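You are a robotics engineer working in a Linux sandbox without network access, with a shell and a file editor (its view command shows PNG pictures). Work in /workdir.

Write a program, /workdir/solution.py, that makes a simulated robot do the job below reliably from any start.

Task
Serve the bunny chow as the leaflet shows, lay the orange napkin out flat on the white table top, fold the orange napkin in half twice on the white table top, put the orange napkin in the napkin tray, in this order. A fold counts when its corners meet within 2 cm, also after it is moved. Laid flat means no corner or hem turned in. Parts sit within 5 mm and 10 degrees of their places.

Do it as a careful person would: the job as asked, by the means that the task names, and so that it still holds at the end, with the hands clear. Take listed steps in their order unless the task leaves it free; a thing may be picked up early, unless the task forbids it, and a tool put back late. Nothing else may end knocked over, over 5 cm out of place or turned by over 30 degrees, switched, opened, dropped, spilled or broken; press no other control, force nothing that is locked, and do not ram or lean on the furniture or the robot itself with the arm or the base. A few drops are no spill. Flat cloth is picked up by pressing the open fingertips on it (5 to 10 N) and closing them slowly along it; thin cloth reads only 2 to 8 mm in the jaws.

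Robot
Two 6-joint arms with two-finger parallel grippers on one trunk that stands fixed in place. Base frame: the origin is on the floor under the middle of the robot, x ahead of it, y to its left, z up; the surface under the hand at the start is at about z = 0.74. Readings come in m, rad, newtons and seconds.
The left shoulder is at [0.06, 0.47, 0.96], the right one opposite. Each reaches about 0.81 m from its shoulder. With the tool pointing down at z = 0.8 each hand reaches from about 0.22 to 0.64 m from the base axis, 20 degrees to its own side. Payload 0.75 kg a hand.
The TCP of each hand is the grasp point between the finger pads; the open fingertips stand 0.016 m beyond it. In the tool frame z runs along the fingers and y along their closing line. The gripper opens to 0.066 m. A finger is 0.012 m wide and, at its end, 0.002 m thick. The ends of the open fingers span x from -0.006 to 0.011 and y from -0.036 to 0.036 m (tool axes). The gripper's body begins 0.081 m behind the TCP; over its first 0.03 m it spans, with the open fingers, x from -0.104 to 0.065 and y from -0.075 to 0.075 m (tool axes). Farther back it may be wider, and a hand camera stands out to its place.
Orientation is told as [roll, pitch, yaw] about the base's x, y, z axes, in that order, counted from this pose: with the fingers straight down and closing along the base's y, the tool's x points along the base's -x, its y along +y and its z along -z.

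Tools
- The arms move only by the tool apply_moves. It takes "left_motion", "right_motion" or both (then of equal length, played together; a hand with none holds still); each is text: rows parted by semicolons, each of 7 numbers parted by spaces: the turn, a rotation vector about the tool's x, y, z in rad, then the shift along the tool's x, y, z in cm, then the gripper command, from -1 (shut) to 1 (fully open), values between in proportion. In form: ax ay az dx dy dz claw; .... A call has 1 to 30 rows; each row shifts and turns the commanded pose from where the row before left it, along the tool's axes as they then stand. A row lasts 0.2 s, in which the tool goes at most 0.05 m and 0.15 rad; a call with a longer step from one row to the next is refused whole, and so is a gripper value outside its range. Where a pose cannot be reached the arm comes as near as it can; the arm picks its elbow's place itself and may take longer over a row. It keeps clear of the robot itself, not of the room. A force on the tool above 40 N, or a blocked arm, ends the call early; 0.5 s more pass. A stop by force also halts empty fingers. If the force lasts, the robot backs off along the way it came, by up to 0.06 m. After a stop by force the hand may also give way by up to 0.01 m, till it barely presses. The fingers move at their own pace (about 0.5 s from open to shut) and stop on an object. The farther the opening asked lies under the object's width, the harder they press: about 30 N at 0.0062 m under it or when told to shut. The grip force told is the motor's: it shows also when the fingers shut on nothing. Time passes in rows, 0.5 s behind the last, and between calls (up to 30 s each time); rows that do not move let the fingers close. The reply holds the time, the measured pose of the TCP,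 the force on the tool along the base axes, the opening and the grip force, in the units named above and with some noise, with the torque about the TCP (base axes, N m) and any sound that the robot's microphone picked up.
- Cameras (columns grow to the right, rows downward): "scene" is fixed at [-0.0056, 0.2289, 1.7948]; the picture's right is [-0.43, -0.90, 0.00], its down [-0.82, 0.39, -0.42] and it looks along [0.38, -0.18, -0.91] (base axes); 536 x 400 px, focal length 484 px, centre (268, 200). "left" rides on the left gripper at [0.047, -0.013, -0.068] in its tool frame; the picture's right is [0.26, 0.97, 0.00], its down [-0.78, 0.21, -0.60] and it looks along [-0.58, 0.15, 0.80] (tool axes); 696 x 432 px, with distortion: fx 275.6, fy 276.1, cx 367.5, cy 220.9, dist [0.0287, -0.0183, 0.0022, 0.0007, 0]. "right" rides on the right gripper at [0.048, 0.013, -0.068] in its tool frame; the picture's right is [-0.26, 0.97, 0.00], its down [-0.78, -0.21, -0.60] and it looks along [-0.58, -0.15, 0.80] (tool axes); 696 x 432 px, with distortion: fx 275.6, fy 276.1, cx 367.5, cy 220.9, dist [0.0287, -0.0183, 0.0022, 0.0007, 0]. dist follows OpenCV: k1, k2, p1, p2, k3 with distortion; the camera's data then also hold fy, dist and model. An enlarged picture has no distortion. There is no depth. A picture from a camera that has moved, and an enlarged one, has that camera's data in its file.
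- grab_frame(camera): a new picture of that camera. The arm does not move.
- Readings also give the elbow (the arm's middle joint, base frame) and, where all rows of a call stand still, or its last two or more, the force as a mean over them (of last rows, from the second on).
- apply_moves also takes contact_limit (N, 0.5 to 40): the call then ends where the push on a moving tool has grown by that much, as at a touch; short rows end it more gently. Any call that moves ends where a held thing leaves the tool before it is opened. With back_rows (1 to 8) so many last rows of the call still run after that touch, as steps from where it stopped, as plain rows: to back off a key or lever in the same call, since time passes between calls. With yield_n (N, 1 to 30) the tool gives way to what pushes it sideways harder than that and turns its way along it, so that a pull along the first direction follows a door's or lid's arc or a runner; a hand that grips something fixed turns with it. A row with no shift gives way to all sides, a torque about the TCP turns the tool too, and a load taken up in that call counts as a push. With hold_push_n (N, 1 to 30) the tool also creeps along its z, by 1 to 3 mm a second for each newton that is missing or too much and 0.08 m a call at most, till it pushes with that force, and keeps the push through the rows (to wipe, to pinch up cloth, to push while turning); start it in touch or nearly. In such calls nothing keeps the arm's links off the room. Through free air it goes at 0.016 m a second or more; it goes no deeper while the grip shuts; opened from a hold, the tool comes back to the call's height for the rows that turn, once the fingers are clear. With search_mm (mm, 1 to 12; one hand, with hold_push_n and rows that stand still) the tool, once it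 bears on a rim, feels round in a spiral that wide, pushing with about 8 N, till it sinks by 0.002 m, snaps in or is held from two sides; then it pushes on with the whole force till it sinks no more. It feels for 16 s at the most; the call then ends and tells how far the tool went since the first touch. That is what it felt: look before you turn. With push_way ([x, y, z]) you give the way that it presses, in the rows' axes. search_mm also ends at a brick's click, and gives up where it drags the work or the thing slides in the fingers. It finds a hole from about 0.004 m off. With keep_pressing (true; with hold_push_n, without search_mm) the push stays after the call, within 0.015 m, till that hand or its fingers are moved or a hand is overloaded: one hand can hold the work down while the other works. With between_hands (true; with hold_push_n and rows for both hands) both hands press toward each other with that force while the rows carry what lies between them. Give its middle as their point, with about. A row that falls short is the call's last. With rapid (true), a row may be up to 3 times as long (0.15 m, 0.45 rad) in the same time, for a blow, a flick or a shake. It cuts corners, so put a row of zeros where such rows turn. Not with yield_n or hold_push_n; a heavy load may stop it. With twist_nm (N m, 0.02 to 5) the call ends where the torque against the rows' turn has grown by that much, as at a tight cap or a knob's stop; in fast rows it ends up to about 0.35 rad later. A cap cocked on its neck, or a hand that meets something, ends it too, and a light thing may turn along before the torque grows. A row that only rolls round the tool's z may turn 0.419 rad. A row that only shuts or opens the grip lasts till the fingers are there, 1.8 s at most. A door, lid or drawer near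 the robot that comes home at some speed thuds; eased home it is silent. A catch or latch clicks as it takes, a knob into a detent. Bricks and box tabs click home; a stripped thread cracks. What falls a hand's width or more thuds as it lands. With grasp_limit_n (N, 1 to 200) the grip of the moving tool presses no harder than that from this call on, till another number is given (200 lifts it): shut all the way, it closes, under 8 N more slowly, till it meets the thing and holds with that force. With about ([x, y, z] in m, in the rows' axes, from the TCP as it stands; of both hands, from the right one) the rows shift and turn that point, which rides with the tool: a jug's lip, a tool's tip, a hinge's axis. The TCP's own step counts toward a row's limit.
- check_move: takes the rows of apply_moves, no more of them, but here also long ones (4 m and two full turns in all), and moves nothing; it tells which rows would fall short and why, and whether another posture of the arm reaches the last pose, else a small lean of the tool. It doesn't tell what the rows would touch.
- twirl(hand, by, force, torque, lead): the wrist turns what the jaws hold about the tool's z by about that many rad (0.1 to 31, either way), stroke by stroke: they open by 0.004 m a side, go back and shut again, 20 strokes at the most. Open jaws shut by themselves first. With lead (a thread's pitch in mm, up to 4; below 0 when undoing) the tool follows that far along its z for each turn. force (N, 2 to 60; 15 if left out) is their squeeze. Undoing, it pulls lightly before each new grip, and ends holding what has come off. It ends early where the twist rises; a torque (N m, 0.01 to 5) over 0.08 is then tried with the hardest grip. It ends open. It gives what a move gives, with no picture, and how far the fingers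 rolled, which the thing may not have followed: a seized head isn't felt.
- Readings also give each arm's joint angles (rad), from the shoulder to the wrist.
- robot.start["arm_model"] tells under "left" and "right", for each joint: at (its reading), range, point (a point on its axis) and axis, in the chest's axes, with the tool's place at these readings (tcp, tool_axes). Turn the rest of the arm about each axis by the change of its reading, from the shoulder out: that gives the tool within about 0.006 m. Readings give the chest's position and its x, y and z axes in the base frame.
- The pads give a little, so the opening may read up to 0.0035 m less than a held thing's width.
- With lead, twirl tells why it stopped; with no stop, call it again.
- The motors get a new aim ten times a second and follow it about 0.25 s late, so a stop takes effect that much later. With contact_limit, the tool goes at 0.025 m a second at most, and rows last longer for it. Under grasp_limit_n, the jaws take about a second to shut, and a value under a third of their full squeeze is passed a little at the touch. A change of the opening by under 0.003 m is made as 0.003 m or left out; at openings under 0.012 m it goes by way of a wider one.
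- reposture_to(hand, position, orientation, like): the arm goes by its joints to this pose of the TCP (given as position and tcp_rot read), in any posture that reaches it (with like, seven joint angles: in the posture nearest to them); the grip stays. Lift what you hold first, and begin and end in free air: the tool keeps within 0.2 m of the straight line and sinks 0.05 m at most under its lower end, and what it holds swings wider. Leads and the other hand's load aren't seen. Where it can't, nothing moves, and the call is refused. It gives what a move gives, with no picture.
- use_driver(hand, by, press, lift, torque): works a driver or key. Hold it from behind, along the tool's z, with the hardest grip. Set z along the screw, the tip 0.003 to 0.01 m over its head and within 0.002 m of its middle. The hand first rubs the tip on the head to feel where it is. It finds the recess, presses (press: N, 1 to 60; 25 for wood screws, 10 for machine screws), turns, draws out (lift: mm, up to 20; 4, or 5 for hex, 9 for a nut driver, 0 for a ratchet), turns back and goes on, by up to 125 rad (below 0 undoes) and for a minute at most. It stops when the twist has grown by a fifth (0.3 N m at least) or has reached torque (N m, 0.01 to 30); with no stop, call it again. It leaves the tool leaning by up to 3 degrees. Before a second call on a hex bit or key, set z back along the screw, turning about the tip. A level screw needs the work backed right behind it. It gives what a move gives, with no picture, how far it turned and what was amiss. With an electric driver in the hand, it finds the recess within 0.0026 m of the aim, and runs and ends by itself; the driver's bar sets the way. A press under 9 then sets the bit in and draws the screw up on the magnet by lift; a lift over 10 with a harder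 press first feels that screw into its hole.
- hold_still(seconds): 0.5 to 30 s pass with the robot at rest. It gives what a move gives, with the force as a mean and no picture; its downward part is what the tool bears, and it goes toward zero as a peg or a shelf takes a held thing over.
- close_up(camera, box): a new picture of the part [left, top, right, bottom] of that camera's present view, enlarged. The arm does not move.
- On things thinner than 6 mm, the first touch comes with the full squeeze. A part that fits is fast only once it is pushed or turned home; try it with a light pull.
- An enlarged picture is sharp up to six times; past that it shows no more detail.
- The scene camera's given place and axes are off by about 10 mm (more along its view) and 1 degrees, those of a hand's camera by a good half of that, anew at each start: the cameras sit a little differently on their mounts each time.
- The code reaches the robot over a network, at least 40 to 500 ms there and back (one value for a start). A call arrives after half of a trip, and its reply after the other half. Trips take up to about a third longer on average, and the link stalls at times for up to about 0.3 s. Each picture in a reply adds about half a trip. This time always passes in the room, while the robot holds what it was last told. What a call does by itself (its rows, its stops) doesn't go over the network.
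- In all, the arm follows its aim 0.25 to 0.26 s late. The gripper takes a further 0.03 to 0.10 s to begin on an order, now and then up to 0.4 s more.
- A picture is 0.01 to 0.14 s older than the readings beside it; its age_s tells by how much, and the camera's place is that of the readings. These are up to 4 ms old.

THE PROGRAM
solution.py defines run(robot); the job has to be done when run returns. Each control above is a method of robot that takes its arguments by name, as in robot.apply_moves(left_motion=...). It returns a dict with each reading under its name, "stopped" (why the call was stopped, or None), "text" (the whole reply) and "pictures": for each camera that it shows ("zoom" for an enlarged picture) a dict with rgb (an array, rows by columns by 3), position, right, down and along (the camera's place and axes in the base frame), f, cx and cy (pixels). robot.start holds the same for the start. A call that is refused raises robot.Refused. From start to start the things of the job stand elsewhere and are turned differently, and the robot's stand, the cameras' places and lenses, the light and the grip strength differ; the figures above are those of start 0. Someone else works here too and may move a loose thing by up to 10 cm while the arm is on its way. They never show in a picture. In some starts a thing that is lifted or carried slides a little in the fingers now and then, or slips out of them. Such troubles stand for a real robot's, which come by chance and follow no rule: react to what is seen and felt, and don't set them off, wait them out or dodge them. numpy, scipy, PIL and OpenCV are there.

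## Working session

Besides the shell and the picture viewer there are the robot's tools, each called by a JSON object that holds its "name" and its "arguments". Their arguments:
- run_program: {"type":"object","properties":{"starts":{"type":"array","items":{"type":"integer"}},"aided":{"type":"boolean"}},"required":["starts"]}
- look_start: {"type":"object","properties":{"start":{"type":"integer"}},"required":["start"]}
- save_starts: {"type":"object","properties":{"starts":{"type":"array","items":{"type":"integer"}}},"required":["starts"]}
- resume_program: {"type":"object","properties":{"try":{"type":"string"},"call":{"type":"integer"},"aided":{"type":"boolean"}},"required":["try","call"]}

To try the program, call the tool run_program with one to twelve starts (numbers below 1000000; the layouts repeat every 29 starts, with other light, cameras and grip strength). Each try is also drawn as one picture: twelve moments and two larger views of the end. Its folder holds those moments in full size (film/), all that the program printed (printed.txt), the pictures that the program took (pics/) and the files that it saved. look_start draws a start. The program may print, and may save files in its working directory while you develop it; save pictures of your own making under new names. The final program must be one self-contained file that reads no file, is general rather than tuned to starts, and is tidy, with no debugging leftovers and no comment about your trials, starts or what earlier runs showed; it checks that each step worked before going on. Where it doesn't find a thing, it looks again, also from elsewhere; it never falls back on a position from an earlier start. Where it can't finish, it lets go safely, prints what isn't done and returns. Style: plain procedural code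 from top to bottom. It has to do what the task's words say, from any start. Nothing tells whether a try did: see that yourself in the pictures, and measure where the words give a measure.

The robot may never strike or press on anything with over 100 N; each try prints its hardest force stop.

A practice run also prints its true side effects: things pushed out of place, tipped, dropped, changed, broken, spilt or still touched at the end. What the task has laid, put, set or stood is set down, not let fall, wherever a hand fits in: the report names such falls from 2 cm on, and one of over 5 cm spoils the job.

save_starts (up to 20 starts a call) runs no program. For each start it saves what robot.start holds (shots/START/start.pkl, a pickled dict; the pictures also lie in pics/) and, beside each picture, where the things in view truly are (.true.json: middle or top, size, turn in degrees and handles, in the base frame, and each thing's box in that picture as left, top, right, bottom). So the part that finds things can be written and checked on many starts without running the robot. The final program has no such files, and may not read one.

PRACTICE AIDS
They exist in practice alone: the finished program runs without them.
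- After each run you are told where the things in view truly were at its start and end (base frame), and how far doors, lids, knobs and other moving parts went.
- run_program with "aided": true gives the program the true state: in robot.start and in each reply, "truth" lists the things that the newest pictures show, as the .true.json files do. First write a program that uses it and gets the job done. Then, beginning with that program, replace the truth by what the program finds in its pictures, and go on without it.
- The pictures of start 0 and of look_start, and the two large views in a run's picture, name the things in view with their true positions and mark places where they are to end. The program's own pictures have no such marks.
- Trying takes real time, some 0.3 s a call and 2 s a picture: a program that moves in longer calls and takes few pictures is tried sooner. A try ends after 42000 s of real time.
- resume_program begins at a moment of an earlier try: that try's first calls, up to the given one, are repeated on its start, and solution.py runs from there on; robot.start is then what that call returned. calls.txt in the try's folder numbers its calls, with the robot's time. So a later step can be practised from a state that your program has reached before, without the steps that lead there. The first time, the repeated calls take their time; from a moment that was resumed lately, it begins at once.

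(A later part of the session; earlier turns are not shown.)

```bash
cd /workdir; for s in 54 57 58 60 62 63 65; do echo == $s; sed -n '/checkpoint flat/,$p' runs/174_start$s/dev.txt | grep -E "FOLD|LIFTED|hang|low|off|CHECK|F2|BESIDE|TRAY|STRIP|VARIANT" | cut -c1-200; done
```

```text
== 54
FOLD 1 2>1: -285,2,0 3>0: -287,7,8 | z 1 top 9 
LIFTED 1 seen [[113, 122], [117, 111]] true [109 118 114 114] [ 25  13 -14 -19] h [43, 46] [0.0017, 0.0017] True
   hang 2>1: -16,5,11 3>0: -6,9,2 | z 17 top 167 
   low [12, 9] [0.0017, 0.0017] 2>1: 3,4,0 3>0: 0,10,10 | z 1 top 24 
   off 2>1: 3,4,0 3>0: 0,10,10 | z 1 top 11 
   CHECK 2 ok true 14
STRIP share 0.479 [0.87 0.78 0.89 0.74] [141. 146. 297. 301.] 2>1: 5,-3,0 3>0: 9,1,10 | z 1 top 11 
FOLD 2 1>2: -5,3,0 0>2: -300,5,0 3>2: -291,4,10 | z 1 top 11 max 300
VARIANT C 1
LIFTED 2 seen [[122, 118], [123, 125]] true [118 121 121 142] [-4 -9 -6  1] h [44, 41] [0.0024, 0.0017] False
STRIP share 0.459 [0.83 0.77 0.96 0.35] [136. 137. 282. 296.] 1>2: -4,5,-1 0>2: -265,32,-1 3>2: -279,18,8 | z 2 top 14 max 280
STRIP share 0.475 [0.78 0.76 0.88 0.33] [134. 137. 293. 304.] 1>2: -3,4,-1 0>2: -276,20,-1 3>2: -289,6,7 | z 2 top 15 max 289
FOLD 2 1>2: -3,4,-1 0>2: -277,11,-1 3>2: -289,-4,7 | z 2 top 15 max 289
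VARIANT A 2
LIFTED 2 seen [[120, 119], [120, 123]] true [115 121 108 126] [ -5 -10 -14 -11] h [45, 44] [0.0019, 0.0019] True
STRIP share 0.442 [0.74 0.81 0.61 0.  ] [146. 148. 246. 277.] 1>2: -12,15,-1 0>2: -256,51,-1 3>2: -272,36,6 | z 2 top 19 max 275
STRIP share 0.475 [0.74 0.82 0.97 0.4 ] [146. 146. 272. 305.] 1>2: -5,9,0 0>2: -267,72,0 3>2: -284,56,9 | z 1 top 15 max 290
STRIP share 0.479 [0.72 0.88 0.85 0.38] [146. 150. 284. 304.] 1>2: -1,9,-1 0>2: -275,87,-1 3>2: -284,73,7 | z 2 top 12 max 293
FOLD 2 1>2: -3,9,-1 0>2: -288,8,-1 3>2: -293,-8,7 | z 2 top 12 max 293
VARIANT C 3
LIFTED 2 seen [[117, 122], [122, 122]] true [117 119 117 120] [ -5 -10 -13 -21] h [45, 44] [0.0019, 0.0048] True
   hang 1>2: -21,-6,-3 0>2: -28,-6,-2 3>2: -34,-16,5 | z 19 top 166 max 38
   low [7, 3] [0.0019, 0.005] 1>2: -15,10,2 0>2: -13,18,3 3>2: -8,16,13 | z 4 top 22 max 23
   off 1>2: -14,9,3 0>2: -13,17,3 3>2: -8,13,13 | z 3 top 17 max 22
   CHECK 4 ok true 22
F2 max 22 rel 4,-5,-10 7,3,-10 -4,15,-13 c3 [483. -81.  16.] open 0.26 top 17
BESIDE max 21 rel 4,-5,-10 7,2,-11 -3,14,-15 c3 [454. 147.  19.] open 0.26 top 19
   hang 1>2: 5,15,3 0>2: 11,17,4 3>2: 10,10,14 | z 4 top 64 max 21
   low [26] [0.0022] 1>2: -2,4,3 0>2: 4,5,4 3>2: 3,-2,12 | z 12 top 34 max 13
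   off 1>2: -2,4,3 0>2: 5,5,4 3>2: 4,-2,12 | z 12 top 24 max 13
TRAY max 13 rel 5,-6,-8 8,1,-9 4,1,-12 c3 [366. 363.  24.] open 0.26 top 24
== 57
FOLD 1 2>1: -293,-3,2 3>0: -291,0,0 | z 1 top 10 
LIFTED 1 seen [[116, 115], [118, 116]] true [118 112 120 114] [ 19  18 -17 -12] h [45, 46] [0.002, 0.0017] True
   hang 2>1: -14,3,7 3>0: -3,2,11 | z 19 top 167 
   low [11, 11] [0.002, 0.0017] 2>1: 0,-3,1 3>0: -1,0,0 | z 2 top 22 
   off 2>1: 0,-4,0 3>0: -1,0,0 | z 2 top 10 
   CHECK 2 ok true 4
STRIP share 0.478 [0.8  0.79 0.93 0.67] [144. 144. 297. 299.] 2>1: -3,-1,1 3>0: 0,-1,1 | z 1 top 10 
FOLD 2 1>2: 3,1,-1 0>2: -295,-1,-1 3>2: -295,-2,0 | z 2 top 10 max 298
VARIANT C 1
LIFTED 2 seen [[118, 115], [120, 119]] true [118 112 122 114] [-12 -21 -14 -23] h [48, 44] [0.0022, 0.0031] True
STRIP share 0.451 [0.78 0.81 0.89 0.69] [144. 147. 266. 296.] 1>2: 4,3,-1 0>2: -285,52,-1 3>2: -284,49,0 | z 2 top 15 max 294
STRIP share 0.469 [0.88 0.84 0.92 0.73] [146. 149. 282. 298.] 1>2: 3,4,-1 0>2: -293,36,-1 3>2: -293,32,0 | z 2 top 14 max 298
STRIP share 0.481 [0.8  0.81 0.95 0.73] [146. 146. 297. 299.] 1>2: 2,4,-1 0>2: -290,50,-1 3>2: -290,47,0 | z 2 top 9 max 296
FOLD 2 1>2: 2,4,-1 0>2: -294,4,-1 3>2: -293,2,0 | z 2 top 9 max 296
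VARIANT A 2
LIFTED 2 seen [[123, 119], [122, 121]] true [119 114 121 114] [-20 -18 -24 -23] h [44, 42] [0.0048, 0.0028] True
STRIP share 0.465 [0.74 0.84 0.94 0.4 ] [141. 145. 282. 297.] 1>2: 2,3,-1 0>2: -282,26,-1 3>2: -292,19,-1 | z 2 top 14 max 294
STRIP share 0.474 [0.7  0.84 0.89 0.5 ] [144. 148. 288. 300.] 1>2: 2,3,-1 0>2: -289,12,-1 3>2: -296,7,-1 | z 2 top 8 max 298
FOLD 2 1>2: 2,3,-1 0>2: -289,3,-1 3>2: -296,-2,-1 | z 2 top 8 max 298
VARIANT C 3
LIFTED 2 seen [[119, 115], [121, 125]] true [121 117 123 114] [-13 -13 -16 -17] h [44, 44] [0.0025, 0.0031] True
   hang 1>2: -2,7,-6 0>2: -9,5,-5 3>2: -9,-1,-1 | z 12 top 168 max 12
   low [7, 4] [0.0025, 0.0031] 1>2: -10,-3,-1 0>2: -12,2,0 3>2: -13,-6,1 | z 2 top 21 max 15
   off 1>2: -10,-2,-1 0>2: -12,2,0 3>2: -12,-4,2 | z 2 top 16 max 13
   CHECK 4 ok true 13
F2 max 13 rel 0,-6,-2 -2,-2,-3 -12,-3,-2 c3 [479. -61.   4.] open 0.27 top 16
BESIDE max 11 rel 1,-6,-2 -1,-2,-3 -10,-3,-2 c3 [277. 137.   4.] open 0.26 top 16
   hang 1>2: 0,9,0 0>2: 2,8,1 3>2: -4,6,2 | z 2 top 62 max 9
   low [21] [0.0022] 1>2: 1,5,1 0>2: 3,5,2 3>2: -2,3,3 | z 7 top 29 max 7
   off 1>2: 1,5,1 0>2: 3,5,2 3>2: -2,3,3 | z 7 top 20 max 7
TRAY max 7 rel 3,-6,-1 3,-4,-2 -3,-2,-3 c3 [314. 365.  10.] open 0.27 top 20
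== 58
FOLD 1 2>1: -287,6,0 3>0: -291,3,0 | z 1 top 8 
LIFTED 1 seen [[113, 115], [118, 115]] true [110 121 119 111] [ 12   9 -23 -28] h [46, 42] [0.0018, 0.0021] True
   hang 2>1: -12,1,6 3>0: -1,-3,-1 | z 21 top 169 
   low [11, 14] [0.0018, 0.0021] 2>1: 5,0,1 3>0: -4,-2,1 | z 1 top 24 
   off 2>1: 5,-1,1 3>0: -4,-2,1 | z 1 top 8 
   CHECK 2 ok true 5
STRIP share 0.477 [0.89 0.82 0.93 0.63] [144. 144. 297. 297.] 2>1: 1,-6,1 3>0: -1,4,1 | z 1 top 8 
FOLD 2 1>2: -1,6,-1 0>2: -295,4,-1 3>2: -295,8,0 | z 2 top 8 max 295
VARIANT A 1
LIFTED 2 seen [[119, 119], [120, 120]] true [119 114 123 114] [-18 -35 -20 -33] h [45, 43] [0.0042, 0.0029] True
STRIP share 0.461 [0.76 0.85 0.96 0.  ] [134. 142. 281. 298.] 1>2: 3,4,-1 0>2: -265,26,-1 3>2: -279,19,-1 | z 2 top 14 max 283
STRIP share 0.474 [0.76 0.84 0.99 0.  ] [144. 144. 278. 302.] 1>2: 3,4,-1 0>2: -276,38,-1 3>2: -291,32,-1 | z 2 top 12 max 296
STRIP share 0.474 [0.75 0.86 0.99 0.  ] [144. 144. 284. 301.] 1>2: 9,3,-1 0>2: -277,47,-1 3>2: -291,40,-1 | z 2 top 11 max 302
FOLD 2 1>2: 9,5,-1 0>2: -281,7,-1 3>2: -294,-2,-1 | z 2 top 11 max 302
VARIANT B 2
LIFTED 2 seen [[117, 118], [117, 121]] true [115 116 120 113] [-15 -35 -19 -37] h [44, 46] [0.0039, 0.0031] True
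STRIP share 0.396 [0.81 0.82 0.9  0.51] [140. 143. 250. 253.] 1>2: 7,2,-1 0>2: -233,25,-1 3>2: -242,21,0 | z 2 top 25 max 249
STRIP share 0.461 [0.76 0.89 0.95 0.52] [140. 142. 290. 293.] 1>2: 5,1,-1 0>2: -278,3,-1 3>2: -285,-2,0 | z 2 top 13 max 290
FOLD 2 1>2: 5,1,-1 0>2: -278,4,-1 3>2: -286,-1,0 | z 2 top 13 max 290
VARIANT C 3
LIFTED 2 seen [[119, 116], [116, 124]] true [115 121 120 115] [-20 -26 -23 -29] h [45, 45] [0.0029, 0.0049] True
   hang 1>2: -8,2,-4 0>2: -16,-5,-1 3>2: -19,-1,2 | z 41 top 183 max 19
   low [6, 9] [0.0031, 0.0042] 1>2: -17,-5,0 0>2: -15,1,0 3>2: -16,3,1 | z 1 top 21 max 17
   off 1>2: -17,-4,0 0>2: -15,2,0 3>2: -15,5,1 | z 1 top 16 max 17
   CHECK 4 ok true 17
F2 max 17 rel 0,3,-1 3,9,-1 -14,7,-1 c3 [486. -81.   2.] open 0.25 top 16
BESIDE max 17 rel 0,2,-1 3,9,-1 -14,7,-1 c3 [376. 107.   2.] open 0.26 top 16
   hang 1>2: -7,15,0 0>2: -2,12,1 3>2: 0,11,1 | z 1 top 55 max 16
   low [25] [0.0018] 1>2: -5,10,0 0>2: -2,6,1 3>2: -2,5,2 | z 6 top 27 max 11
   off 1>2: -5,10,0 0>2: -2,6,1 3>2: -2,5,2 | z 6 top 17 max 11
TRAY max 11 rel 1,0,-1 5,1,-2 -5,-1,-2 c3 [334. 331.   8.] open 0.26 top 17
== 60
FOLD 1 2>1: -288,6,2 3>0: -289,4,2 | z 1 top 10 
LIFTED 1 seen [[115, 122], [117, 115]] true [118 120 119 113] [ 21  17 -22 -26] h [45, 46] [0.0017, 0.002] True
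   hang 2>1: -15,4,6 3>0: -2,3,2 | z 17 top 165 
   low [10, 13] [0.0017, 0.002] 2>1: 1,2,5 3>0: -2,2,2 | z 1 top 23 
   off 2>1: 2,2,5 3>0: -2,3,2 | z 1 top 9 
   CHECK 2 ok true 6
STRIP share 0.480 [0.87 0.84 0.93 0.85] [142. 148. 298. 298.] 2>1: 1,-1,4 3>0: 3,1,2 | z 1 top 8 
FOLD 2 1>2: -1,1,-4 0>2: -296,3,-4 3>2: -293,4,-2 | z 5 top 8 max 296
VARIANT C 1
LIFTED 2 seen [[121, 123], [122, 118]] true [117 111 119 115] [-25 -29 -27 -28] h [45, 43] [0.0017, 0.0025] True
STRIP share 0.444 [0.85 0.79 0.54 0.84] [140. 146. 261. 288.] 1>2: -7,8,-1 0>2: -257,34,-1 3>2: -254,34,1 | z 2 top 25 max 259
STRIP share 0.472 [0.77 0.82 0.66 0.74] [146. 148. 284. 298.] 1>2: -7,6,-4 0>2: -282,19,-4 3>2: -280,19,-2 | z 5 top 16 max 283
FOLD 2 1>2: -7,6,-4 0>2: -283,4,-4 3>2: -281,4,-2 | z 5 top 16 max 283
VARIANT A 2
LIFTED 2 seen [[118, 125], [122, 126]] true [118 118 124 125] [-16 -21 -14 -18] h [45, 43] [0.0017, 0.0017] True
STRIP share 0.444 [0.82 0.83 0.85 0.66] [146. 148. 274. 276.] 1>2: -3,1,-1 0>2: -273,-12,-1 3>2: -268,-8,0 | z 2 top 21 max 273
STRIP share 0.469 [0.83 0.88 0.89 0.82] [143. 145. 292. 293.] 1>2: -4,1,-3 0>2: -289,-30,-3 3>2: -284,-26,-2 | z 4 top 13 max 291
FOLD 2 1>2: -4,1,-3 0>2: -291,0,-3 3>2: -285,3,-2 | z 4 top 13 max 291
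VARIANT C 3
LIFTED 2 seen [[122, 129], [128, 138]] true [123 119 124 140] [-22 -19 -21  -1] h [45, 44] [0.002, 0.0017] False
STRIP share 0.456 [0.75 0.6  0.71 0.48] [135. 136. 281. 291.] 1>2: 4,-5,-1 0>2: -285,-3,-1 3>2: -269,12,-1 | z 2 top 19 max 289
STRIP share 0.477 [0.77 0.6  0.68 0.67] [141. 146. 294. 297.] 1>2: 5,-4,-2 0>2: -291,-16,-2 3>2: -285,-12,-1 | z 3 top 14 max 296
FOLD 2 1>2: 4,-5,-2 0>2: -292,0,-2 3>2: -285,4,-1 | z 3 top 14 max 296
VARIANT C 4
LIFTED 2 seen [[117, 123], [121, 119]] true [119 113 118 117] [-23 -26 -25 -22] h [45, 45] [0.0017, 0.0025] True
   hang 1>2: -9,6,-6 0>2: -10,-6,-4 3>2: -30,6,9 | z 24 top 167 max 32
   low [5, 8] [0.0017, 0.0028] 1>2: -8,-2,0 0>2: -2,11,0 3>2: 0,11,3 | z 1 top 22 max 16
   off 1>2: -8,-3,0 0>2: -5,13,0 3>2: -4,14,2 | z 1 top 28 max 17
   CHECK 4 ok true 17
F2 max 17 rel 1,1,-2 3,17,-2 -4,14,-2 c3 [474. -57.   3.] open 0.26 top 28
BESIDE max 17 rel 1,1,-2 3,17,-2 -5,16,-2 c3 [334. 149.   3.] open 0.26 top 28
   hang 1>2: -3,8,0 0>2: 12,6,0 3>2: 14,0,2 | z 1 top 68 max 19
   low [24] [0.002] 1>2: -3,7,0 0>2: 9,7,0 3>2: 13,-1,2 | z 6 top 36 max 18
   off 1>2: -3,7,0 0>2: 9,7,0 3>2: 13,0,2 | z 6 top 32 max 18
TRAY max 18 rel 7,3,-2 9,15,-2 2,13,-2 c3 [296. 377.   8.] open 0.27 top 32
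== 62
FOLD 1 2>1: -290,2,0 3>0: -292,-1,0 | z 1 top 7 
LIFTED 1 seen [[115, 119], [116, 117]] true [117 120 119 113] [ 21  16 -22 -26] h [44, 44] [0.0017, 0.0017] True
   hang 2>1: -15,3,6 3>0: -3,3,2 | z 17 top 166 
   low [12, 10] [0.0017, 0.0017] 2>1: 1,-1,1 3>0: -2,2,2 | z 1 top 22 
   off 2>1: 1,-1,1 3>0: -2,2,2 | z 1 top 10 
   CHECK 2 ok true 3
STRIP share 0.479 [0.8  0.82 0.89 0.75] [144. 146. 296. 300.] 2>1: 0,-2,1 3>0: 2,2,2 | z 1 top 8 
FOLD 2 1>2: 0,2,-1 0>2: -294,-2,-1 3>2: -292,0,1 | z 2 top 8 max 294
VARIANT B 1
LIFTED 2 seen [[122, 119], [130, 118]] true [121 117 131 133] [-14 -16  -8  -6] h [48, 46] [0.0025, 0.0017] False
STRIP share 0.479 [0.75 0.7  0.92 0.79] [142. 146. 294. 298.] 1>2: 6,-1,0 0>2: -287,9,0 3>2: -281,9,2 | z 1 top 9 max 293
FOLD 2 1>2: 6,-1,0 0>2: -287,1,0 3>2: -281,2,2 | z 1 top 9 max 293
VARIANT C 2
LIFTED 2 seen [[121, 116], [120, 117]] true [116 112 121 118] [-17 -20 -18 -19] h [45, 44] [0.0044, 0.004] True
STRIP share 0.436 [0.74 0.78 0.98 0.88] [144. 146. 253. 288.] 1>2: 3,2,-1 0>2: -248,17,-1 3>2: -245,16,0 | z 2 top 27 max 251
STRIP share 0.475 [0.86 0.75 0.99 0.77] [146. 146. 290. 298.] 1>2: 3,2,-1 0>2: -286,2,-1 3>2: -285,1,1 | z 2 top 12 max 289
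FOLD 2 1>2: 3,2,-1 0>2: -286,0,-1 3>2: -285,-1,1 | z 2 top 12 max 289
VARIANT C 3
LIFTED 2 seen [[119, 118], [122, 115]] true [120 115 123 116] [-11 -14 -13 -15] h [44, 42] [0.0036, 0.0049] True
   hang 1>2: -3,1,-6 0>2: -4,3,-3 3>2: -6,1,-1 | z 20 top 165 max 7
   low [3, 4] [0.0036, 0.0053] 1>2: -10,-2,0 0>2: -7,1,1 3>2: -7,-1,4 | z 1 top 16 max 10
   off 1>2: -11,-2,0 0>2: -8,2,0 3>2: -8,0,4 | z 1 top 13 max 11
   CHECK 4 ok true 11
F2 max 11 rel 0,-2,-4 3,2,-4 -8,0,-4 c3 [479. -78.   5.] open 0.27 top 13
BESIDE max 10 rel 1,-1,-3 4,2,-4 -6,0,-4 c3 [470.  32.   5.] open 0.26 top 13
   hang 1>2: -6,8,0 0>2: -1,6,1 3>2: -2,4,4 | z 1 top 58 max 10
   low [28] [0.0023] 1>2: 0,3,1 0>2: 3,2,1 3>2: 1,0,5 | z 6 top 35 max 5
   off 1>2: -1,4,1 0>2: 2,2,1 3>2: 1,0,5 | z 6 top 17 max 6
TRAY max 6 rel 2,-2,-4 4,1,-4 0,1,-5 c3 [403. 259.  11.] open 0.27 top 17
== 63
FOLD 1 2>1: -292,3,-1 3>0: -291,6,7 | z 2 top 10 
LIFTED 1 seen [[115, 120], [118, 120]] true [116 114 121 116] [ 17  11 -26 -26] h [45, 41] [0.0017, 0.0017] True
   hang 2>1: -17,-3,3 3>0: 0,1,6 | z 18 top 165 
   low [13, 11] [0.0017, 0.0017] 2>1: -5,-2,0 3>0: -2,3,8 | z 1 top 23 
   off 2>1: -5,-3,0 3>0: -2,3,7 | z 1 top 14 
   CHECK 2 ok true 8
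STRIP share 0.475 [0.75 0.75 0.81 0.86] [144. 144. 299. 301.] 2>1: -4,4,0 3>0: 3,3,8 | z 2 top 14 
FOLD 2 1>2: 4,-4,0 0>2: -292,-6,-1 3>2: -289,-3,7 | z 2 top 14 max 296
VARIANT C 1
LIFTED 2 seen [[119, 118], [125, 118]] true [123 111 126 115] [-23 -24 -22 -26] h [47, 46] [0.0024, 0.0031] True
STRIP share 0.461 [0.69 0.84 0.4  0.82] [142. 146. 276. 290.] 1>2: -11,9,0 0>2: -273,16,0 3>2: -272,11,7 | z 1 top 15 max 273
STRIP share 0.473 [0.72 0.86 0.54 0.76] [140. 148. 286. 299.] 1>2: -10,7,-1 0>2: -284,6,-1 3>2: -283,1,6 | z 2 top 14 max 284
FOLD 2 1>2: -10,7,-1 0>2: -284,8,-1 3>2: -283,3,6 | z 2 top 14 max 284
VARIANT A 2
LIFTED 2 seen [[122, 121], [124, 119]] true [122 112 120 113] [-23 -18 -27 -24] h [45, 45] [0.0054, 0.0048] True
STRIP share 0.432 [0.77 0.8  0.9  0.79] [142. 146. 265. 269.] 1>2: -4,4,0 0>2: -270,0,0 3>2: -268,-5,8 | z 1 top 25 max 270
STRIP share 0.475 [0.68 0.84 0.86 0.87] [145. 145. 295. 295.] 1>2: -4,3,0 0>2: -291,-17,0 3>2: -290,-22,8 | z 1 top 10 max 291
FOLD 2 1>2: -4,4,0 0>2: -291,4,0 3>2: -291,-2,8 | z 1 top 10 max 291
VARIANT C 3
LIFTED 2 seen [[121, 120], [121, 118]] true [119 110 117 114] [-24 -18 -27 -23] h [44, 46] [0.0048, 0.0051] True
   hang 1>2: -4,6,-1 0>2: -11,0,0 3>2: -13,-9,6 | z 19 top 165 max 19
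   low [3, 6] [0.0024, 0.0051] 1>2: -7,0,0 0>2: -5,0,2 3>2: -3,-7,11 | z 1 top 17 max 13
   off 1>2: -7,0,0 0>2: -5,0,2 3>2: -3,-7,11 | z 1 top 15 max 13
   CHECK 4 ok true 13
F2 max 13 rel 3,-6,-9 5,-6,-11 -2,-7,-11 c3 [473. -93.  12.] open 0.26 top 15
BESIDE max 14 rel 3,-5,-8 5,-6,-11 -2,-7,-11 c3 [208. 151.  11.] open 0.27 top 15
   hang 1>2: 3,5,0 0>2: 2,4,3 3>2: -5,5,10 | z 1 top 59 max 13
   low [22] [0.002] 1>2: 2,2,1 0>2: 0,2,2 3>2: -6,3,7 | z 6 top 27 max 10
   off 1>2: 2,3,1 0>2: 0,3,2 3>2: -6,4,7 | z 6 top 17 max 10
TRAY max 10 rel 3,-5,-5 4,-7,-6 1,-7,-7 c3 [324. 349.  13.] open 0.27 top 17
== 65
FOLD 1 2>1: -292,10,0 3>0: -278,19,0 | z 1 top 7 
LIFTED 1 seen [[115, 118], [118, 119]] true [110 111 115 119] [ 10   1 -28 -25] h [44, 45] [0.0018, 0.0018] True
   hang 2>1: -15,-2,2 3>0: 4,1,9 | z 16 top 166 
   low [10, 10] [0.0018, 0.0018] 2>1: 1,-5,2 3>0: 0,-1,0 | z 1 top 20 
   off 2>1: 2,-5,2 3>0: 0,-1,0 | z 1 top 10 
   CHECK 2 ok true 6
STRIP share 0.485 [0.85 0.78 0.91 0.  ] [142. 145. 291. 299.] 2>1: -5,-3,2 3>0: -1,-1,0 | z 1 top 9 
FOLD 2 1>2: 5,3,-2 0>2: -289,4,-2 3>2: -290,3,-2 | z 3 top 9 max 295
VARIANT B 1
LIFTED 2 seen [[116, 122], [122, 124]] true [115 121 120 120] [-23 -33 -25 -34] h [44, 43] [0.0024, 0.0024] True
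STRIP share 0.470 [0.84 0.82 0.71 0.44] [146. 148. 280. 298.] 1>2: -4,8,-1 0>2: -279,2,-1 3>2: -280,1,-1 | z 2 top 12 max 280
STRIP share 0.480 [0.81 0.85 0.95 0.44] [147. 148. 291. 299.] 1>2: 1,8,-1 0>2: -287,-8,-1 3>2: -288,-9,-1 | z 2 top 9 max 289
FOLD 2 1>2: 1,8,-1 0>2: -287,7,-1 3>2: -288,7,-1 | z 2 top 9 max 289
VARIANT C 2
LIFTED 2 seen [[119, 118], [121, 125]] true [113 123 115 122] [-18 -24 -24 -25] h [46, 43] [0.0045, 0.0046] True
STRIP share 0.455 [0.78 0.82 0.92 0.34] [146. 148. 275. 283.] 1>2: 2,6,-1 0>2: -275,24,-1 3>2: -276,23,-1 | z 2 top 19 max 279
STRIP share 0.474 [0.8  0.82 0.89 0.33] [145. 149. 290. 292.] 1>2: 2,6,-1 0>2: -286,12,-1 3>2: -287,12,-1 | z 2 top 11 max 289
FOLD 2 1>2: 2,6,-1 0>2: -286,3,-1 3>2: -287,3,-1 | z 2 top 11 max 289
VARIANT C 3
LIFTED 2 seen [[119, 118], [122, 124]] true [114 123 116 122] [-21 -23 -27 -24] h [45, 44] [0.0024, 0.0045] True
   hang 1>2: -10,4,-4 0>2: -21,-2,-3 3>2: -19,-9,3 | z 17 top 162 max 22
   low [3, 3] [0.0026, 0.0048] 1>2: -9,-2,0 0>2: 7,-7,18 3>2: -3,-10,7 | z 2 top 20 max 25
   off 1>2: -10,-1,0 0>2: 7,-6,17 3>2: -3,-8,8 | z 2 top 20 max 25
   CHECK 4 ok true 25
F2 max 25 rel -10,-3,9 8,-6,-8 -2,-8,-8 c3 [484. -75.  10.] open 0.26 top 20
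BESIDE max 26 rel -11,-4,10 9,-6,-8 -1,-9,-8 c3 [379. 253.  10.] open 0.26 top 20
   hang 1>2: -5,9,0 0>2: -3,-10,17 3>2: -9,-1,8 | z 2 top 59 max 25
   low [22] [0.0021] 1>2: -2,5,1 0>2: 0,-11,16 3>2: -6,-1,10 | z 7 top 27 max 22
   off 1>2: -2,5,1 0>2: 0,-11,16 3>2: -6,-1,10 | z 7 top 25 max 22
TRAY max 22 rel -11,-3,6 6,-5,-9 0,-6,-10 c3 [309. 462.  17.] open 0.26 top 25
```

```bash
cd /workdir; for s in 55 56 64; do echo == $s; sed -n '/checkpoint turned/,$p' runs/174_start$s/dev.txt | grep -vE "pull|checkpoint|TRUE|slide|push" | cut -c1-170 | head -70; done
```

```text
== 55
FOLD 2 1>2: 6,2,0 0>2: -288,0,-1 3>2: -292,-2,1 | z 2 top 9 max 298
VARIANT A 1
   middle left ahead 2 taken 0 hem 3 score 0.53
   middle right ahead 4 taken 0 hem 2 score 0.60
   touch [ 0 -1  4] 7N 43 loose [12] gap [(0.0018, 33)] 0 [4]
   left U 1 L -1 shift -0/-0 y 22,19 top 18
   left up 4 U 1 L -1 shift -0/-0 y 22,19 top 18
   middle right ahead 0 taken 4 hem 9 score 0.59
   touch [1 3 4] 8N 38 loose [13] gap [(0.0017, 33)] 0 [4]
   pinched U 31 L 9 shift 2/7 y 9,15 top 20
LIFTED 2 seen [[125, 129], [138, 130]] true [122 119 139 130] [-18  -9  -9  -8] h [45, 44] [0.0018, 0.0017] False
STRIP share 0.473 [0.87 0.76 0.98 0.62] [140. 146. 295. 296.] 1>2: 6,0,-1 0>2: -289,3,-2 3>2: -289,-2,0 | z 3 top 11 max 295
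FOLD 2 1>2: 6,0,-1 0>2: -289,4,-2 3>2: -289,-1,0 | z 3 top 11 max 295
VARIANT B 2
   middle left ahead 3 taken 6 hem 6 score 0.47
   middle right ahead 2 taken 4 hem 0 score 0.64
   touch [ 1 -1  4] 6N 36 loose [12] gap [(0.0018, 33)] 0 [4]
   left U 3 L 2 shift 0/1 y 23,12 top 19
   left up 13 U 4 L 2 shift -0/1 y 23,13 top 24
   middle right ahead -1 taken 10 hem 9 score 0.52
   touch [1 1 4] 6N 32 loose [12] gap [(0.0017, 33)] 0 [7]
   pinched U 21 L 6 shift 3/3 y 10,11 top 27
LIFTED 2 seen [[128, 128], [141, 135]] true [122 120 142 135] [-20 -10  -8  -7] h [44, 45] [0.0018, 0.0017] False
STRIP share 0.468 [0.79 0.63 0.99 0.75] [142. 144. 290. 298.] 1>2: 4,-2,0 0>2: -292,10,-1 3>2: -284,6,1 | z 2 top 12 max 296
FOLD 2 1>2: 4,-2,0 0>2: -292,0,-1 3>2: -284,-3,1 | z 2 top 12 max 296
VARIANT C 3
   middle left ahead 0 taken 6 hem 8 score 0.50
   middle right ahead -3 taken 4 hem -1 score 0.54
   touch [ 2 -4  4] 7N 37 loose [12] gap [(0.0017, 33)] 0 [4]
   left U 0 L 1 shift 1/1 y 14,10 top 19
   left up 12 U -0 L 2 shift 0/0 y 13,14 top 24
   touch [3 2 4] 7N 66 loose [56]   seeded U 9 L 11 shift 4/4 y 8,15 top 28
   touch [0 1 4] 6N 42 loose [13] gap [(0.0097, 33)] 0 [6]
   pinched U 37 L 36 shift -6/-3 y -0,-13 top 30
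LIFTED 2 seen [[131, 133], [128, 123]] true [124 103 129 120] [-20 -24 -20 -18] h [47, 49] [0.0017, 0.0097] False
STRIP share 0.439 [0.65 0.68 0.97 0.32] [140. 151. 262. 276.] 1>2: -1,2,-1 0>2: -262,20,-1 3>2: -274,8,0 | z 2 top 20 max 274
STRIP share 0.485 [0.62 0.7  0.93 0.32] [139. 142. 301. 308.] 1>2: 3,-1,-1 0>2: -281,42,-1 3>2: -293,33,1 | z 2 top 10 max 298
FOLD 2 1>2: 3,-1,-1 0>2: -284,2,-1 3>2: -295,-8,1 | z 2 top 10 max 298
VARIANT C 4
   middle left ahead 1 taken 0 hem 2 score 0.54
   middle right ahead 1 taken 0 hem 2 score 0.65
   touch [ 1 -1  4] 6N 43 loose [14] gap [(0.0015, 33)] 0 [4]
   left U 3 L -3 shift -1/-1 y 24,19 top 19
   left up 11 U 4 L -3 shift -2/-1 y 24,19 top 26
   touch [-1  0  4] 6N 66 loose [56]   seeded U 14 L 6 shift 0/0 y 20,16 top 28
   touch [1 3 4] 7N 42 loose [14] gap [(0.0091, 34)] 0 [5]
   pinched U 54 L 38 shift -1/1 y -0,-7 top 32
LIFTED 2 seen [[125, 128], [131, 117]] true [120 104 132 104] [-16 -25 -11 -30] h [46, 46] [0.0015, 0.009] False
STRIP share 0.442 [0.71 0.54 0.78 0.  ] [136. 145. 258. 283.] 1>2: 10,-4,2 0>2: -246,25,0 3>2: -259,13,2 | z 1 top 19 max 270
STRIP share 0.488 [0.6  0.6  0.87 0.53] [141. 150. 297. 307.] 1>2: 7,-4,0 0>2: -284,49,-1 3>2: -290,37,1 | z 2 top 11 max 301
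FOLD 2 1>2: 8,-3,0 0>2: -288,3,-1 3>2: -293,-10,1 | z 2 top 11 max 301
VARIANT C 5
   middle left ahead 1 taken 0 hem 2 score 0.53
   middle right ahead 5 taken 0 hem 6 score 0.55
   touch [ 1 -1  4] 7N 43 loose [12] gap [(0.0018, 34)] 0 [4]
   left U 5 L 4 shift -2/-0 y 23,20 top 19
   left up 9 U 5 L 4 shift -1/-0 y 22,19 top 20
   touch [1 2 4] 6N 66 loose [56]   seeded U 13 L 12 shift 2/3 y 18,20 top 24
   touch [0 2 4] 7N 42 loose [12] gap [(0.0029, 33)] 0 [5]
   pinched U 50 L 34 shift 8/2 y -4,2 top 25
LIFTED 2 seen [[127, 127], [120, 123]] true [ 98 120 121 117] [-29  -2 -20 -12] h [41, 43] [0.0018, 0.0029] False
STRIP share 0.475 [0.72 0.51 0.56 0.57] [134. 150. 293. 297.] 1>2: 21,-10,2 0>2: -270,-12,0 3>2: -273,-21,2 | z 1 top 15 max 294
FOLD 2 1>2: 21,-11,2 0>2: -271,1,0 3>2: -274,-8,2 | z 1 top 15 max 294
VARIANT C 6
   middle left ahead 1 taken 6 hem -0 score 0.50
   middle right ahead 1 taken 2 hem 4 score 0.43
   touch [ 1 -2  4] 7N 37 loose [14] gap [(0.0024, 33)] 0 [5]
   left U 1 L 2 shift 1/2 y 13,9 top 19
   left up 14 U 1 L 1 shift -0/2 y 13,11 top 27
   touch [1 0 4] 6N 66 loose [56]   seeded U 1 L 8 shift -3/2 y 15,9 top 29
== 56
FOLD 2 1>2: 4,1,-1 0>2: -291,-1,-1 3>2: -296,0,1 | z 2 top 8 max 300
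VARIANT B 1
   middle left ahead 1 taken 0 hem 7 score 0.46
   middle right ahead 4 taken 0 hem 1 score 0.63
   touch [ 1 -1  3] 8N 43 loose [12] gap [(0.0026, 33)] 0 [4]
   left U 3 L 1 shift 0/1 y 17,14 top 17
   left up 15 U 2 L 0 shift -0/1 y 17,15 top 28
   middle right ahead 0 taken 4 hem 1 score 0.54
   touch [0 1 4] 6N 38 loose [13] gap [(0.0019, 33)] 0 [4]
   pinched U 35 L 14 shift 0/-5 y -0,-1 top 32
LIFTED 2 seen [[126, 120], [139, 126]] true [123 119 143 123] [-15 -20   2 -19] h [44, 45] [0.0026, 0.0019] False
STRIP share 0.472 [0.83 0.68 0.5  0.76] [136. 144. 292. 298.] 1>2: 12,-7,-1 0>2: -284,6,-1 3>2: -286,4,1 | z 2 top 14 max 298
FOLD 2 1>2: 12,-6,-1 0>2: -284,1,-1 3>2: -286,-1,1 | z 2 top 14 max 298
VARIANT C 2
   middle left ahead 0 taken 6 hem 6 score 0.42
   middle right ahead 5 taken 6 hem -4 score 0.58
   touch [ 1 -1  3] 8N 37 loose [14] gap [(0.0052, 4)] 2 [4]
   left U 3 L 3 shift -0/-0 y 11,13 top 19
   left up 12 U 3 L 4 shift 0/-1 y 11,14 top 24
   touch [0 2 4] 6N 66 loose [57]   seeded U 12 L 12 shift 4/4 y 6,17 top 28
   middle right ahead 0 taken 22 hem 1 score 0.53
   touch [0 0 4] 7N 22 loose [13] gap [(0.0019, 33)] 0 [5]
   pinched U 20 L 11 shift 0/-1 y 4,6 top 30
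LIFTED 2 seen [[125, 121], [135, 126]] true [120 121 139 123] [-14 -14  -2 -14] h [44, 43] [0.0048, 0.0019] False
STRIP share 0.450 [0.77 0.82 0.4  0.44] [139. 141. 275. 289.] 1>2: -13,9,0 0>2: -277,-21,0 3>2: -285,-29,2 | z 1 top 16 max 287
STRIP share 0.475 [0.81 0.79 0.46 0.6 ] [141. 145. 295. 296.] 1>2: -13,7,0 0>2: -286,-44,0 3>2: -290,-49,2 | z 1 top 15 max 294
FOLD 2 1>2: -11,9,0 0>2: -289,7,0 3>2: -294,3,2 | z 1 top 15 max 294
VARIANT C 3
   middle left ahead 0 taken 2 hem 4 score 0.48
   middle right ahead 3 taken 0 hem 2 score 0.59
   touch [ 0 -2  3] 6N 41 loose [13] gap [(0.0037, 9)] 0 [4]
   left U 4 L 2 shift 1/-0 y 9,8 top 21
   left up 14 U 5 L 3 shift 1/0 y 9,8 top 27
   touch [0 1 4] 6N 66 loose [57]   seeded U 17 L 13 shift 0/-1 y 6,4 top 30
   middle right ahead -4 taken 24 hem -8 score 0.44
   touch [1 4 6] 8N 22 loose [14] gap [(0.0, 23)] 0 [6]
   pinched U 23 L 15 shift -5/-8 y 7,-6 top 33
STRIP share 0.461 [0.84 0.82 0.66 0.64] [145. 146. 276. 294.] 1>2: -1,1,0 0>2: -271,-10,0 3>2: -274,-13,2 | z 1 top 15 max 275
STRIP share 0.477 [0.8  0.72 0.73 0.66] [145. 145. 297. 297.] 1>2: -2,1,0 0>2: -291,-23,0 3>2: -295,-27,2 | z 1 top 7 max 296
FOLD 2 1>2: -2,2,0 0>2: -292,0,0 3>2: -296,-3,2 | z 1 top 7 max 296
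VARIANT C 4
   middle left ahead 1 taken 2 hem 4 score 0.48
   middle right ahead 1 taken 0 hem 3 score 0.65
   touch [ 0 -1  3] 7N 41 loose [14] gap [(0.0022, 33)] 0 [3]
   left U 6 L 4 shift 2/2 y 16,13 top 19
   left up 15 U 6 L 5 shift 2/2 y 16,13 top 27
   touch [-1  2  4] 6N 66 loose [56]   seeded U 14 L 12 shift 7/7 y 11,16 top 30
   middle right ahead 0 taken 22 hem -2 score 0.41
   touch [-1  2  5] 7N 22 loose [14] gap [(0.0, 25)] 0 [5]
   pinched U 23 L 21 shift -11/-11 y 23,-4 top 33
STRIP share 0.458 [0.87 0.75 0.83 0.69] [145. 146. 270. 297.] 1>2: 0,2,-1 0>2: -264,-10,-1 3>2: -268,-13,1 | z 2 top 15 max 268
STRIP share 0.468 [0.88 0.76 0.84 0.81] [145. 146. 297. 299.] 1>2: -1,1,0 0>2: -290,-25,0 3>2: -293,-29,2 | z 1 top 8 max 294
FOLD 2 1>2: -1,1,0 0>2: -291,1,0 3>2: -294,-2,2 | z 1 top 8 max 294
VARIANT C 5
   middle left ahead 1 taken 0 hem 4 score 0.47
   middle right ahead 1 taken 2 hem 6 score 0.63
   touch [ 1 -1  3] 8N 43 loose [14] gap [(0.0022, 33)] 0 [4]
   left U 4 L 4 shift 1/1 y 13,9 top 19
   left up 13 U 8 L 7 shift 0/1 y 13,12 top 25
   touch [-1  0  5] 6N 66 loose [56]   seeded U 17 L 16 shift 5/5 y 7,12 top 28
   middle right ahead 0 taken 22 hem -2 score 0.28
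   touch [2 4 8] 6N 22 loose [14] gap [(0.0, 24)] 0 [9]
   pinched U 27 L 26 shift -9/-9 y 13,-5 top 32
STRIP share 0.453 [0.81 0.71 0.9  0.75] [146. 146. 271. 291.] 1>2: 0,1,-1 0>2: -264,-9,-1 3>2: -267,-12,1 | z 2 top 16 max 268
STRIP share 0.470 [0.86 0.69 0.7  0.65] [144. 145. 297. 300.] 1>2: 0,1,-1 0>2: -290,-29,-1 3>2: -292,-32,1 | z 2 top 8 max 295
FOLD 2 1>2: 0,1,-1 0>2: -291,1,-1 3>2: -294,-2,1 | z 2 top 8 max 295
VARIANT C 6
   middle left ahead 1 taken 2 hem 2 score 0.50
   middle right ahead 1 taken 2 hem 5 score 0.64
   touch [ 1 -3  3] 7N 41 loose [15] gap [(0.0052, 4)] 2 [4]
== 64
FOLD 2 1>2: 1,0,-1 0>2: -296,-2,-1 3>2: -286,-6,13 | z 2 top 15 max 297
VARIANT A 1
   middle left ahead -1 taken 2 hem 1 score 0.53
   middle right ahead 0 taken 0 hem 4 score 0.63
   touch [1 0 2] 6N 41 loose [13] gap [(0.0038, 3)] 0 [3]
   left U 2 L 2 shift 1/1 y 13,10 top 17
   left up 3 U 2 L 2 shift 1/1 y 13,10 top 17
   middle right ahead 0 taken 4 hem -2 score 0.56
   touch [1 2 4] 8N 38 loose [14] gap [(0.0018, 26)] 0 [3]
   pinched U 32 L 11 shift -2/-0 y 1,-1 top 21
LIFTED 2 seen [[122, 119], [132, 130]] true [124 107 135 130] [-15 -12  -8  -6] h [46, 45] [0.0038, 0.0018] False
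STRIP share 0.463 [0.81 0.71 0.67 0.78] [142. 142. 271. 305.] 1>2: 8,-6,1 0>2: -282,41,0 3>2: -278,34,13 | z 1 top 18 max 294
STRIP share 0.476 [0.75 0.67 0.76 0.81] [142. 142. 287. 307.] 1>2: 8,-6,0 0>2: -286,36,0 3>2: -284,28,14 | z 1 top 15 max 297
FOLD 2 1>2: 8,-5,0 0>2: -289,-1,0 3>2: -285,-9,14 | z 1 top 15 max 297
VARIANT B 2
   middle left ahead -2 taken 12 hem 5 score 0.50
   middle right ahead 4 taken 2 hem -4 score 0.63
   touch [-1  0  2] 7N 30 loose [13] gap [(0.0042, 5)] 2 [3]
   left U 4 L 3 shift -1/-0 y 8,11 top 17
   left up 12 U 4 L 3 shift -1/-0 y 8,11 top 26
   middle right ahead -1 taken 8 hem 1 score 0.57
   touch [ 1 -1  3] 7N 34 loose [13] gap [(0.0018, 26)] 0 [4]
   pinched U 28 L 10 shift -3/-2 y 3,1 top 30
LIFTED 2 seen [[124, 120], [137, 126]] true [124 110 140 125] [-18  -6  -7  -6] h [41, 45] [0.0042, 0.0018] False
STRIP share 0.445 [0.75 0.8  0.56 0.72] [136. 142. 274. 278.] 1>2: 18,-8,0 0>2: -250,-10,0 3>2: -248,-20,14 | z 1 top 22 max 267
STRIP share 0.478 [0.79 0.81 0.61 0.72] [134. 140. 292. 304.] 1>2: 21,-10,0 0>2: -270,-34,0 3>2: -269,-43,14 | z 1 top 15 max 292
FOLD 2 1>2: 19,-12,0 0>2: -272,-2,0 3>2: -272,-11,14 | z 1 top 15 max 292
VARIANT C 3
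   middle left ahead -1 taken 6 hem -1 score 0.52
   middle right ahead 8 taken 8 hem -3 score 0.51
   touch [ 2 -1  2] 6N 37 loose [14] gap [(0.0053, 4)] 2 [3]
   left U -2 L -2 shift -0/1 y 15,8 top 17
   left up 14 U 0 L 0 shift -1/-0 y 15,13 top 27
   touch [0 0 4] 7N 66 loose [56]   seeded U 7 L 7 shift -2/-1 y 12,11 top 31
   middle right ahead -5 taken 24 hem -3 score 0.38
   touch [0 1 4] 7N 22 loose [14] gap [(0.0018, 26)] 0 [4]
   pinched U 14 L 9 shift -3/-2 y 8,4 top 34
LIFTED 2 seen [[126, 119], [139, 124]] true [121 112 143 119] [-13  -9   3 -13] h [44, 46] [0.0053, 0.0018] False
STRIP share 0.445 [0.76 0.78 0.38 0.73] [138. 142. 276. 278.] 1>2: 13,-8,0 0>2: -253,13,0 3>2: -249,5,14 | z 1 top 24 max 266
STRIP share 0.473 [0.78 0.7  0.42 0.75] [136. 144. 290. 292.] 1>2: 15,-10,0 0>2: -268,-1,0 3>2: -265,-8,14 | z 1 top 19 max 283
FOLD 2 1>2: 15,-10,0 0>2: -268,-1,0 3>2: -265,-8,14 | z 1 top 19 max 283
VARIANT C 4
   middle left ahead -1 taken 6 hem -3 score 0.54
   middle right ahead 6 taken 8 hem 1 score 0.42
   touch [ 2 -2  2] 6N 37 loose [14] gap [(0.0024, 26)] 0 [3]
   left U -3 L -2 shift 1/2 y 15,12 top 18
   left up 12 U -1 L -1 shift 1/1 y 15,15 top 27
   touch [3 0 4] 6N 66 loose [56]   seeded U 4 L 4 shift 2/2 y 14,17 top 31
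   middle right ahead -2 taken 24 hem 1 score 0.40
   touch [1 1 3] 6N 22 loose [13] gap [(0.0018, 26)] 0 [4]
   pinched U 7 L 1 shift 1/-1 y 13,12 top 35
LIFTED 2 seen [[126, 118], [139, 124]] true [122 111 142 121] [-13  -8   1 -10] h [46, 45] [0.0024, 0.0018] False
STRIP share 0.446 [0.77 0.73 0.87 0.7 ] [139. 146. 274. 281.] 1>2: 5,-3,0 0>2: -257,25,0 3>2: -256,17,14 | z 1 top 24 max 263
STRIP share 0.475 [0.78 0.74 0.84 0.71] [140. 144. 294. 296.] 1>2: 6,-2,0 0>2: -277,11,0 3>2: -276,3,13 | z 1 top 15 max 283
FOLD 2 1>2: 6,-2,0 0>2: -277,0,0 3>2: -276,-8,13 | z 1 top 15 max 283
VARIANT C 5
   middle left ahead 0 taken 4 hem -0 score 0.55
   middle right ahead 4 taken 2 hem 2 score 0.54
   touch [-1  0  2] 7N 38 loose [13] gap [(0.0021, 3)] 0 [4]
   left U 4 L 3 shift 1/2 y 11,21 top 22
   left up 16 U 4 L 3 shift 1/2 y 12,21 top 33
   touch [1 2 3] 6N 66 loose [56]   seeded U 10 L 8 shift 4/4 y 9,21 top 36
   middle right ahead 0 taken 18 hem 2 score 0.51
   touch [1 2 3] 7N 24 loose [13] gap [(0.0024, 26)] 0 [4]
   pinched U 23 L 20 shift -4/-8 y 10,-4 top 38
LIFTED 2 seen [[159, 120], [159, 117]] true [123 100 135 102] [-20 -26 -14 -36] h [45, 45] [0.0021, 0.0024] False
STRIP share 0.463 [0.72 0.52 0.58 0.73] [140. 142. 284. 290.] 1>2: 10,-4,0 0>2: -266,-8,0 3>2: -265,-18,14 | z 1 top 22 max 276
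STRIP share 0.590 [0.79 0.   0.   0.47] [148. 229. 334. 356.] 1>2: 10,-5,0 0>2: -278,-18,0 3>2: -276,-27,14 | z 1 top 16 max 288
FOLD 2 1>2: 11,-3,0 0>2: -266,-85,0 3>2: -261,-93,14 | z 1 top 16 max 288
VARIANT C 6
```

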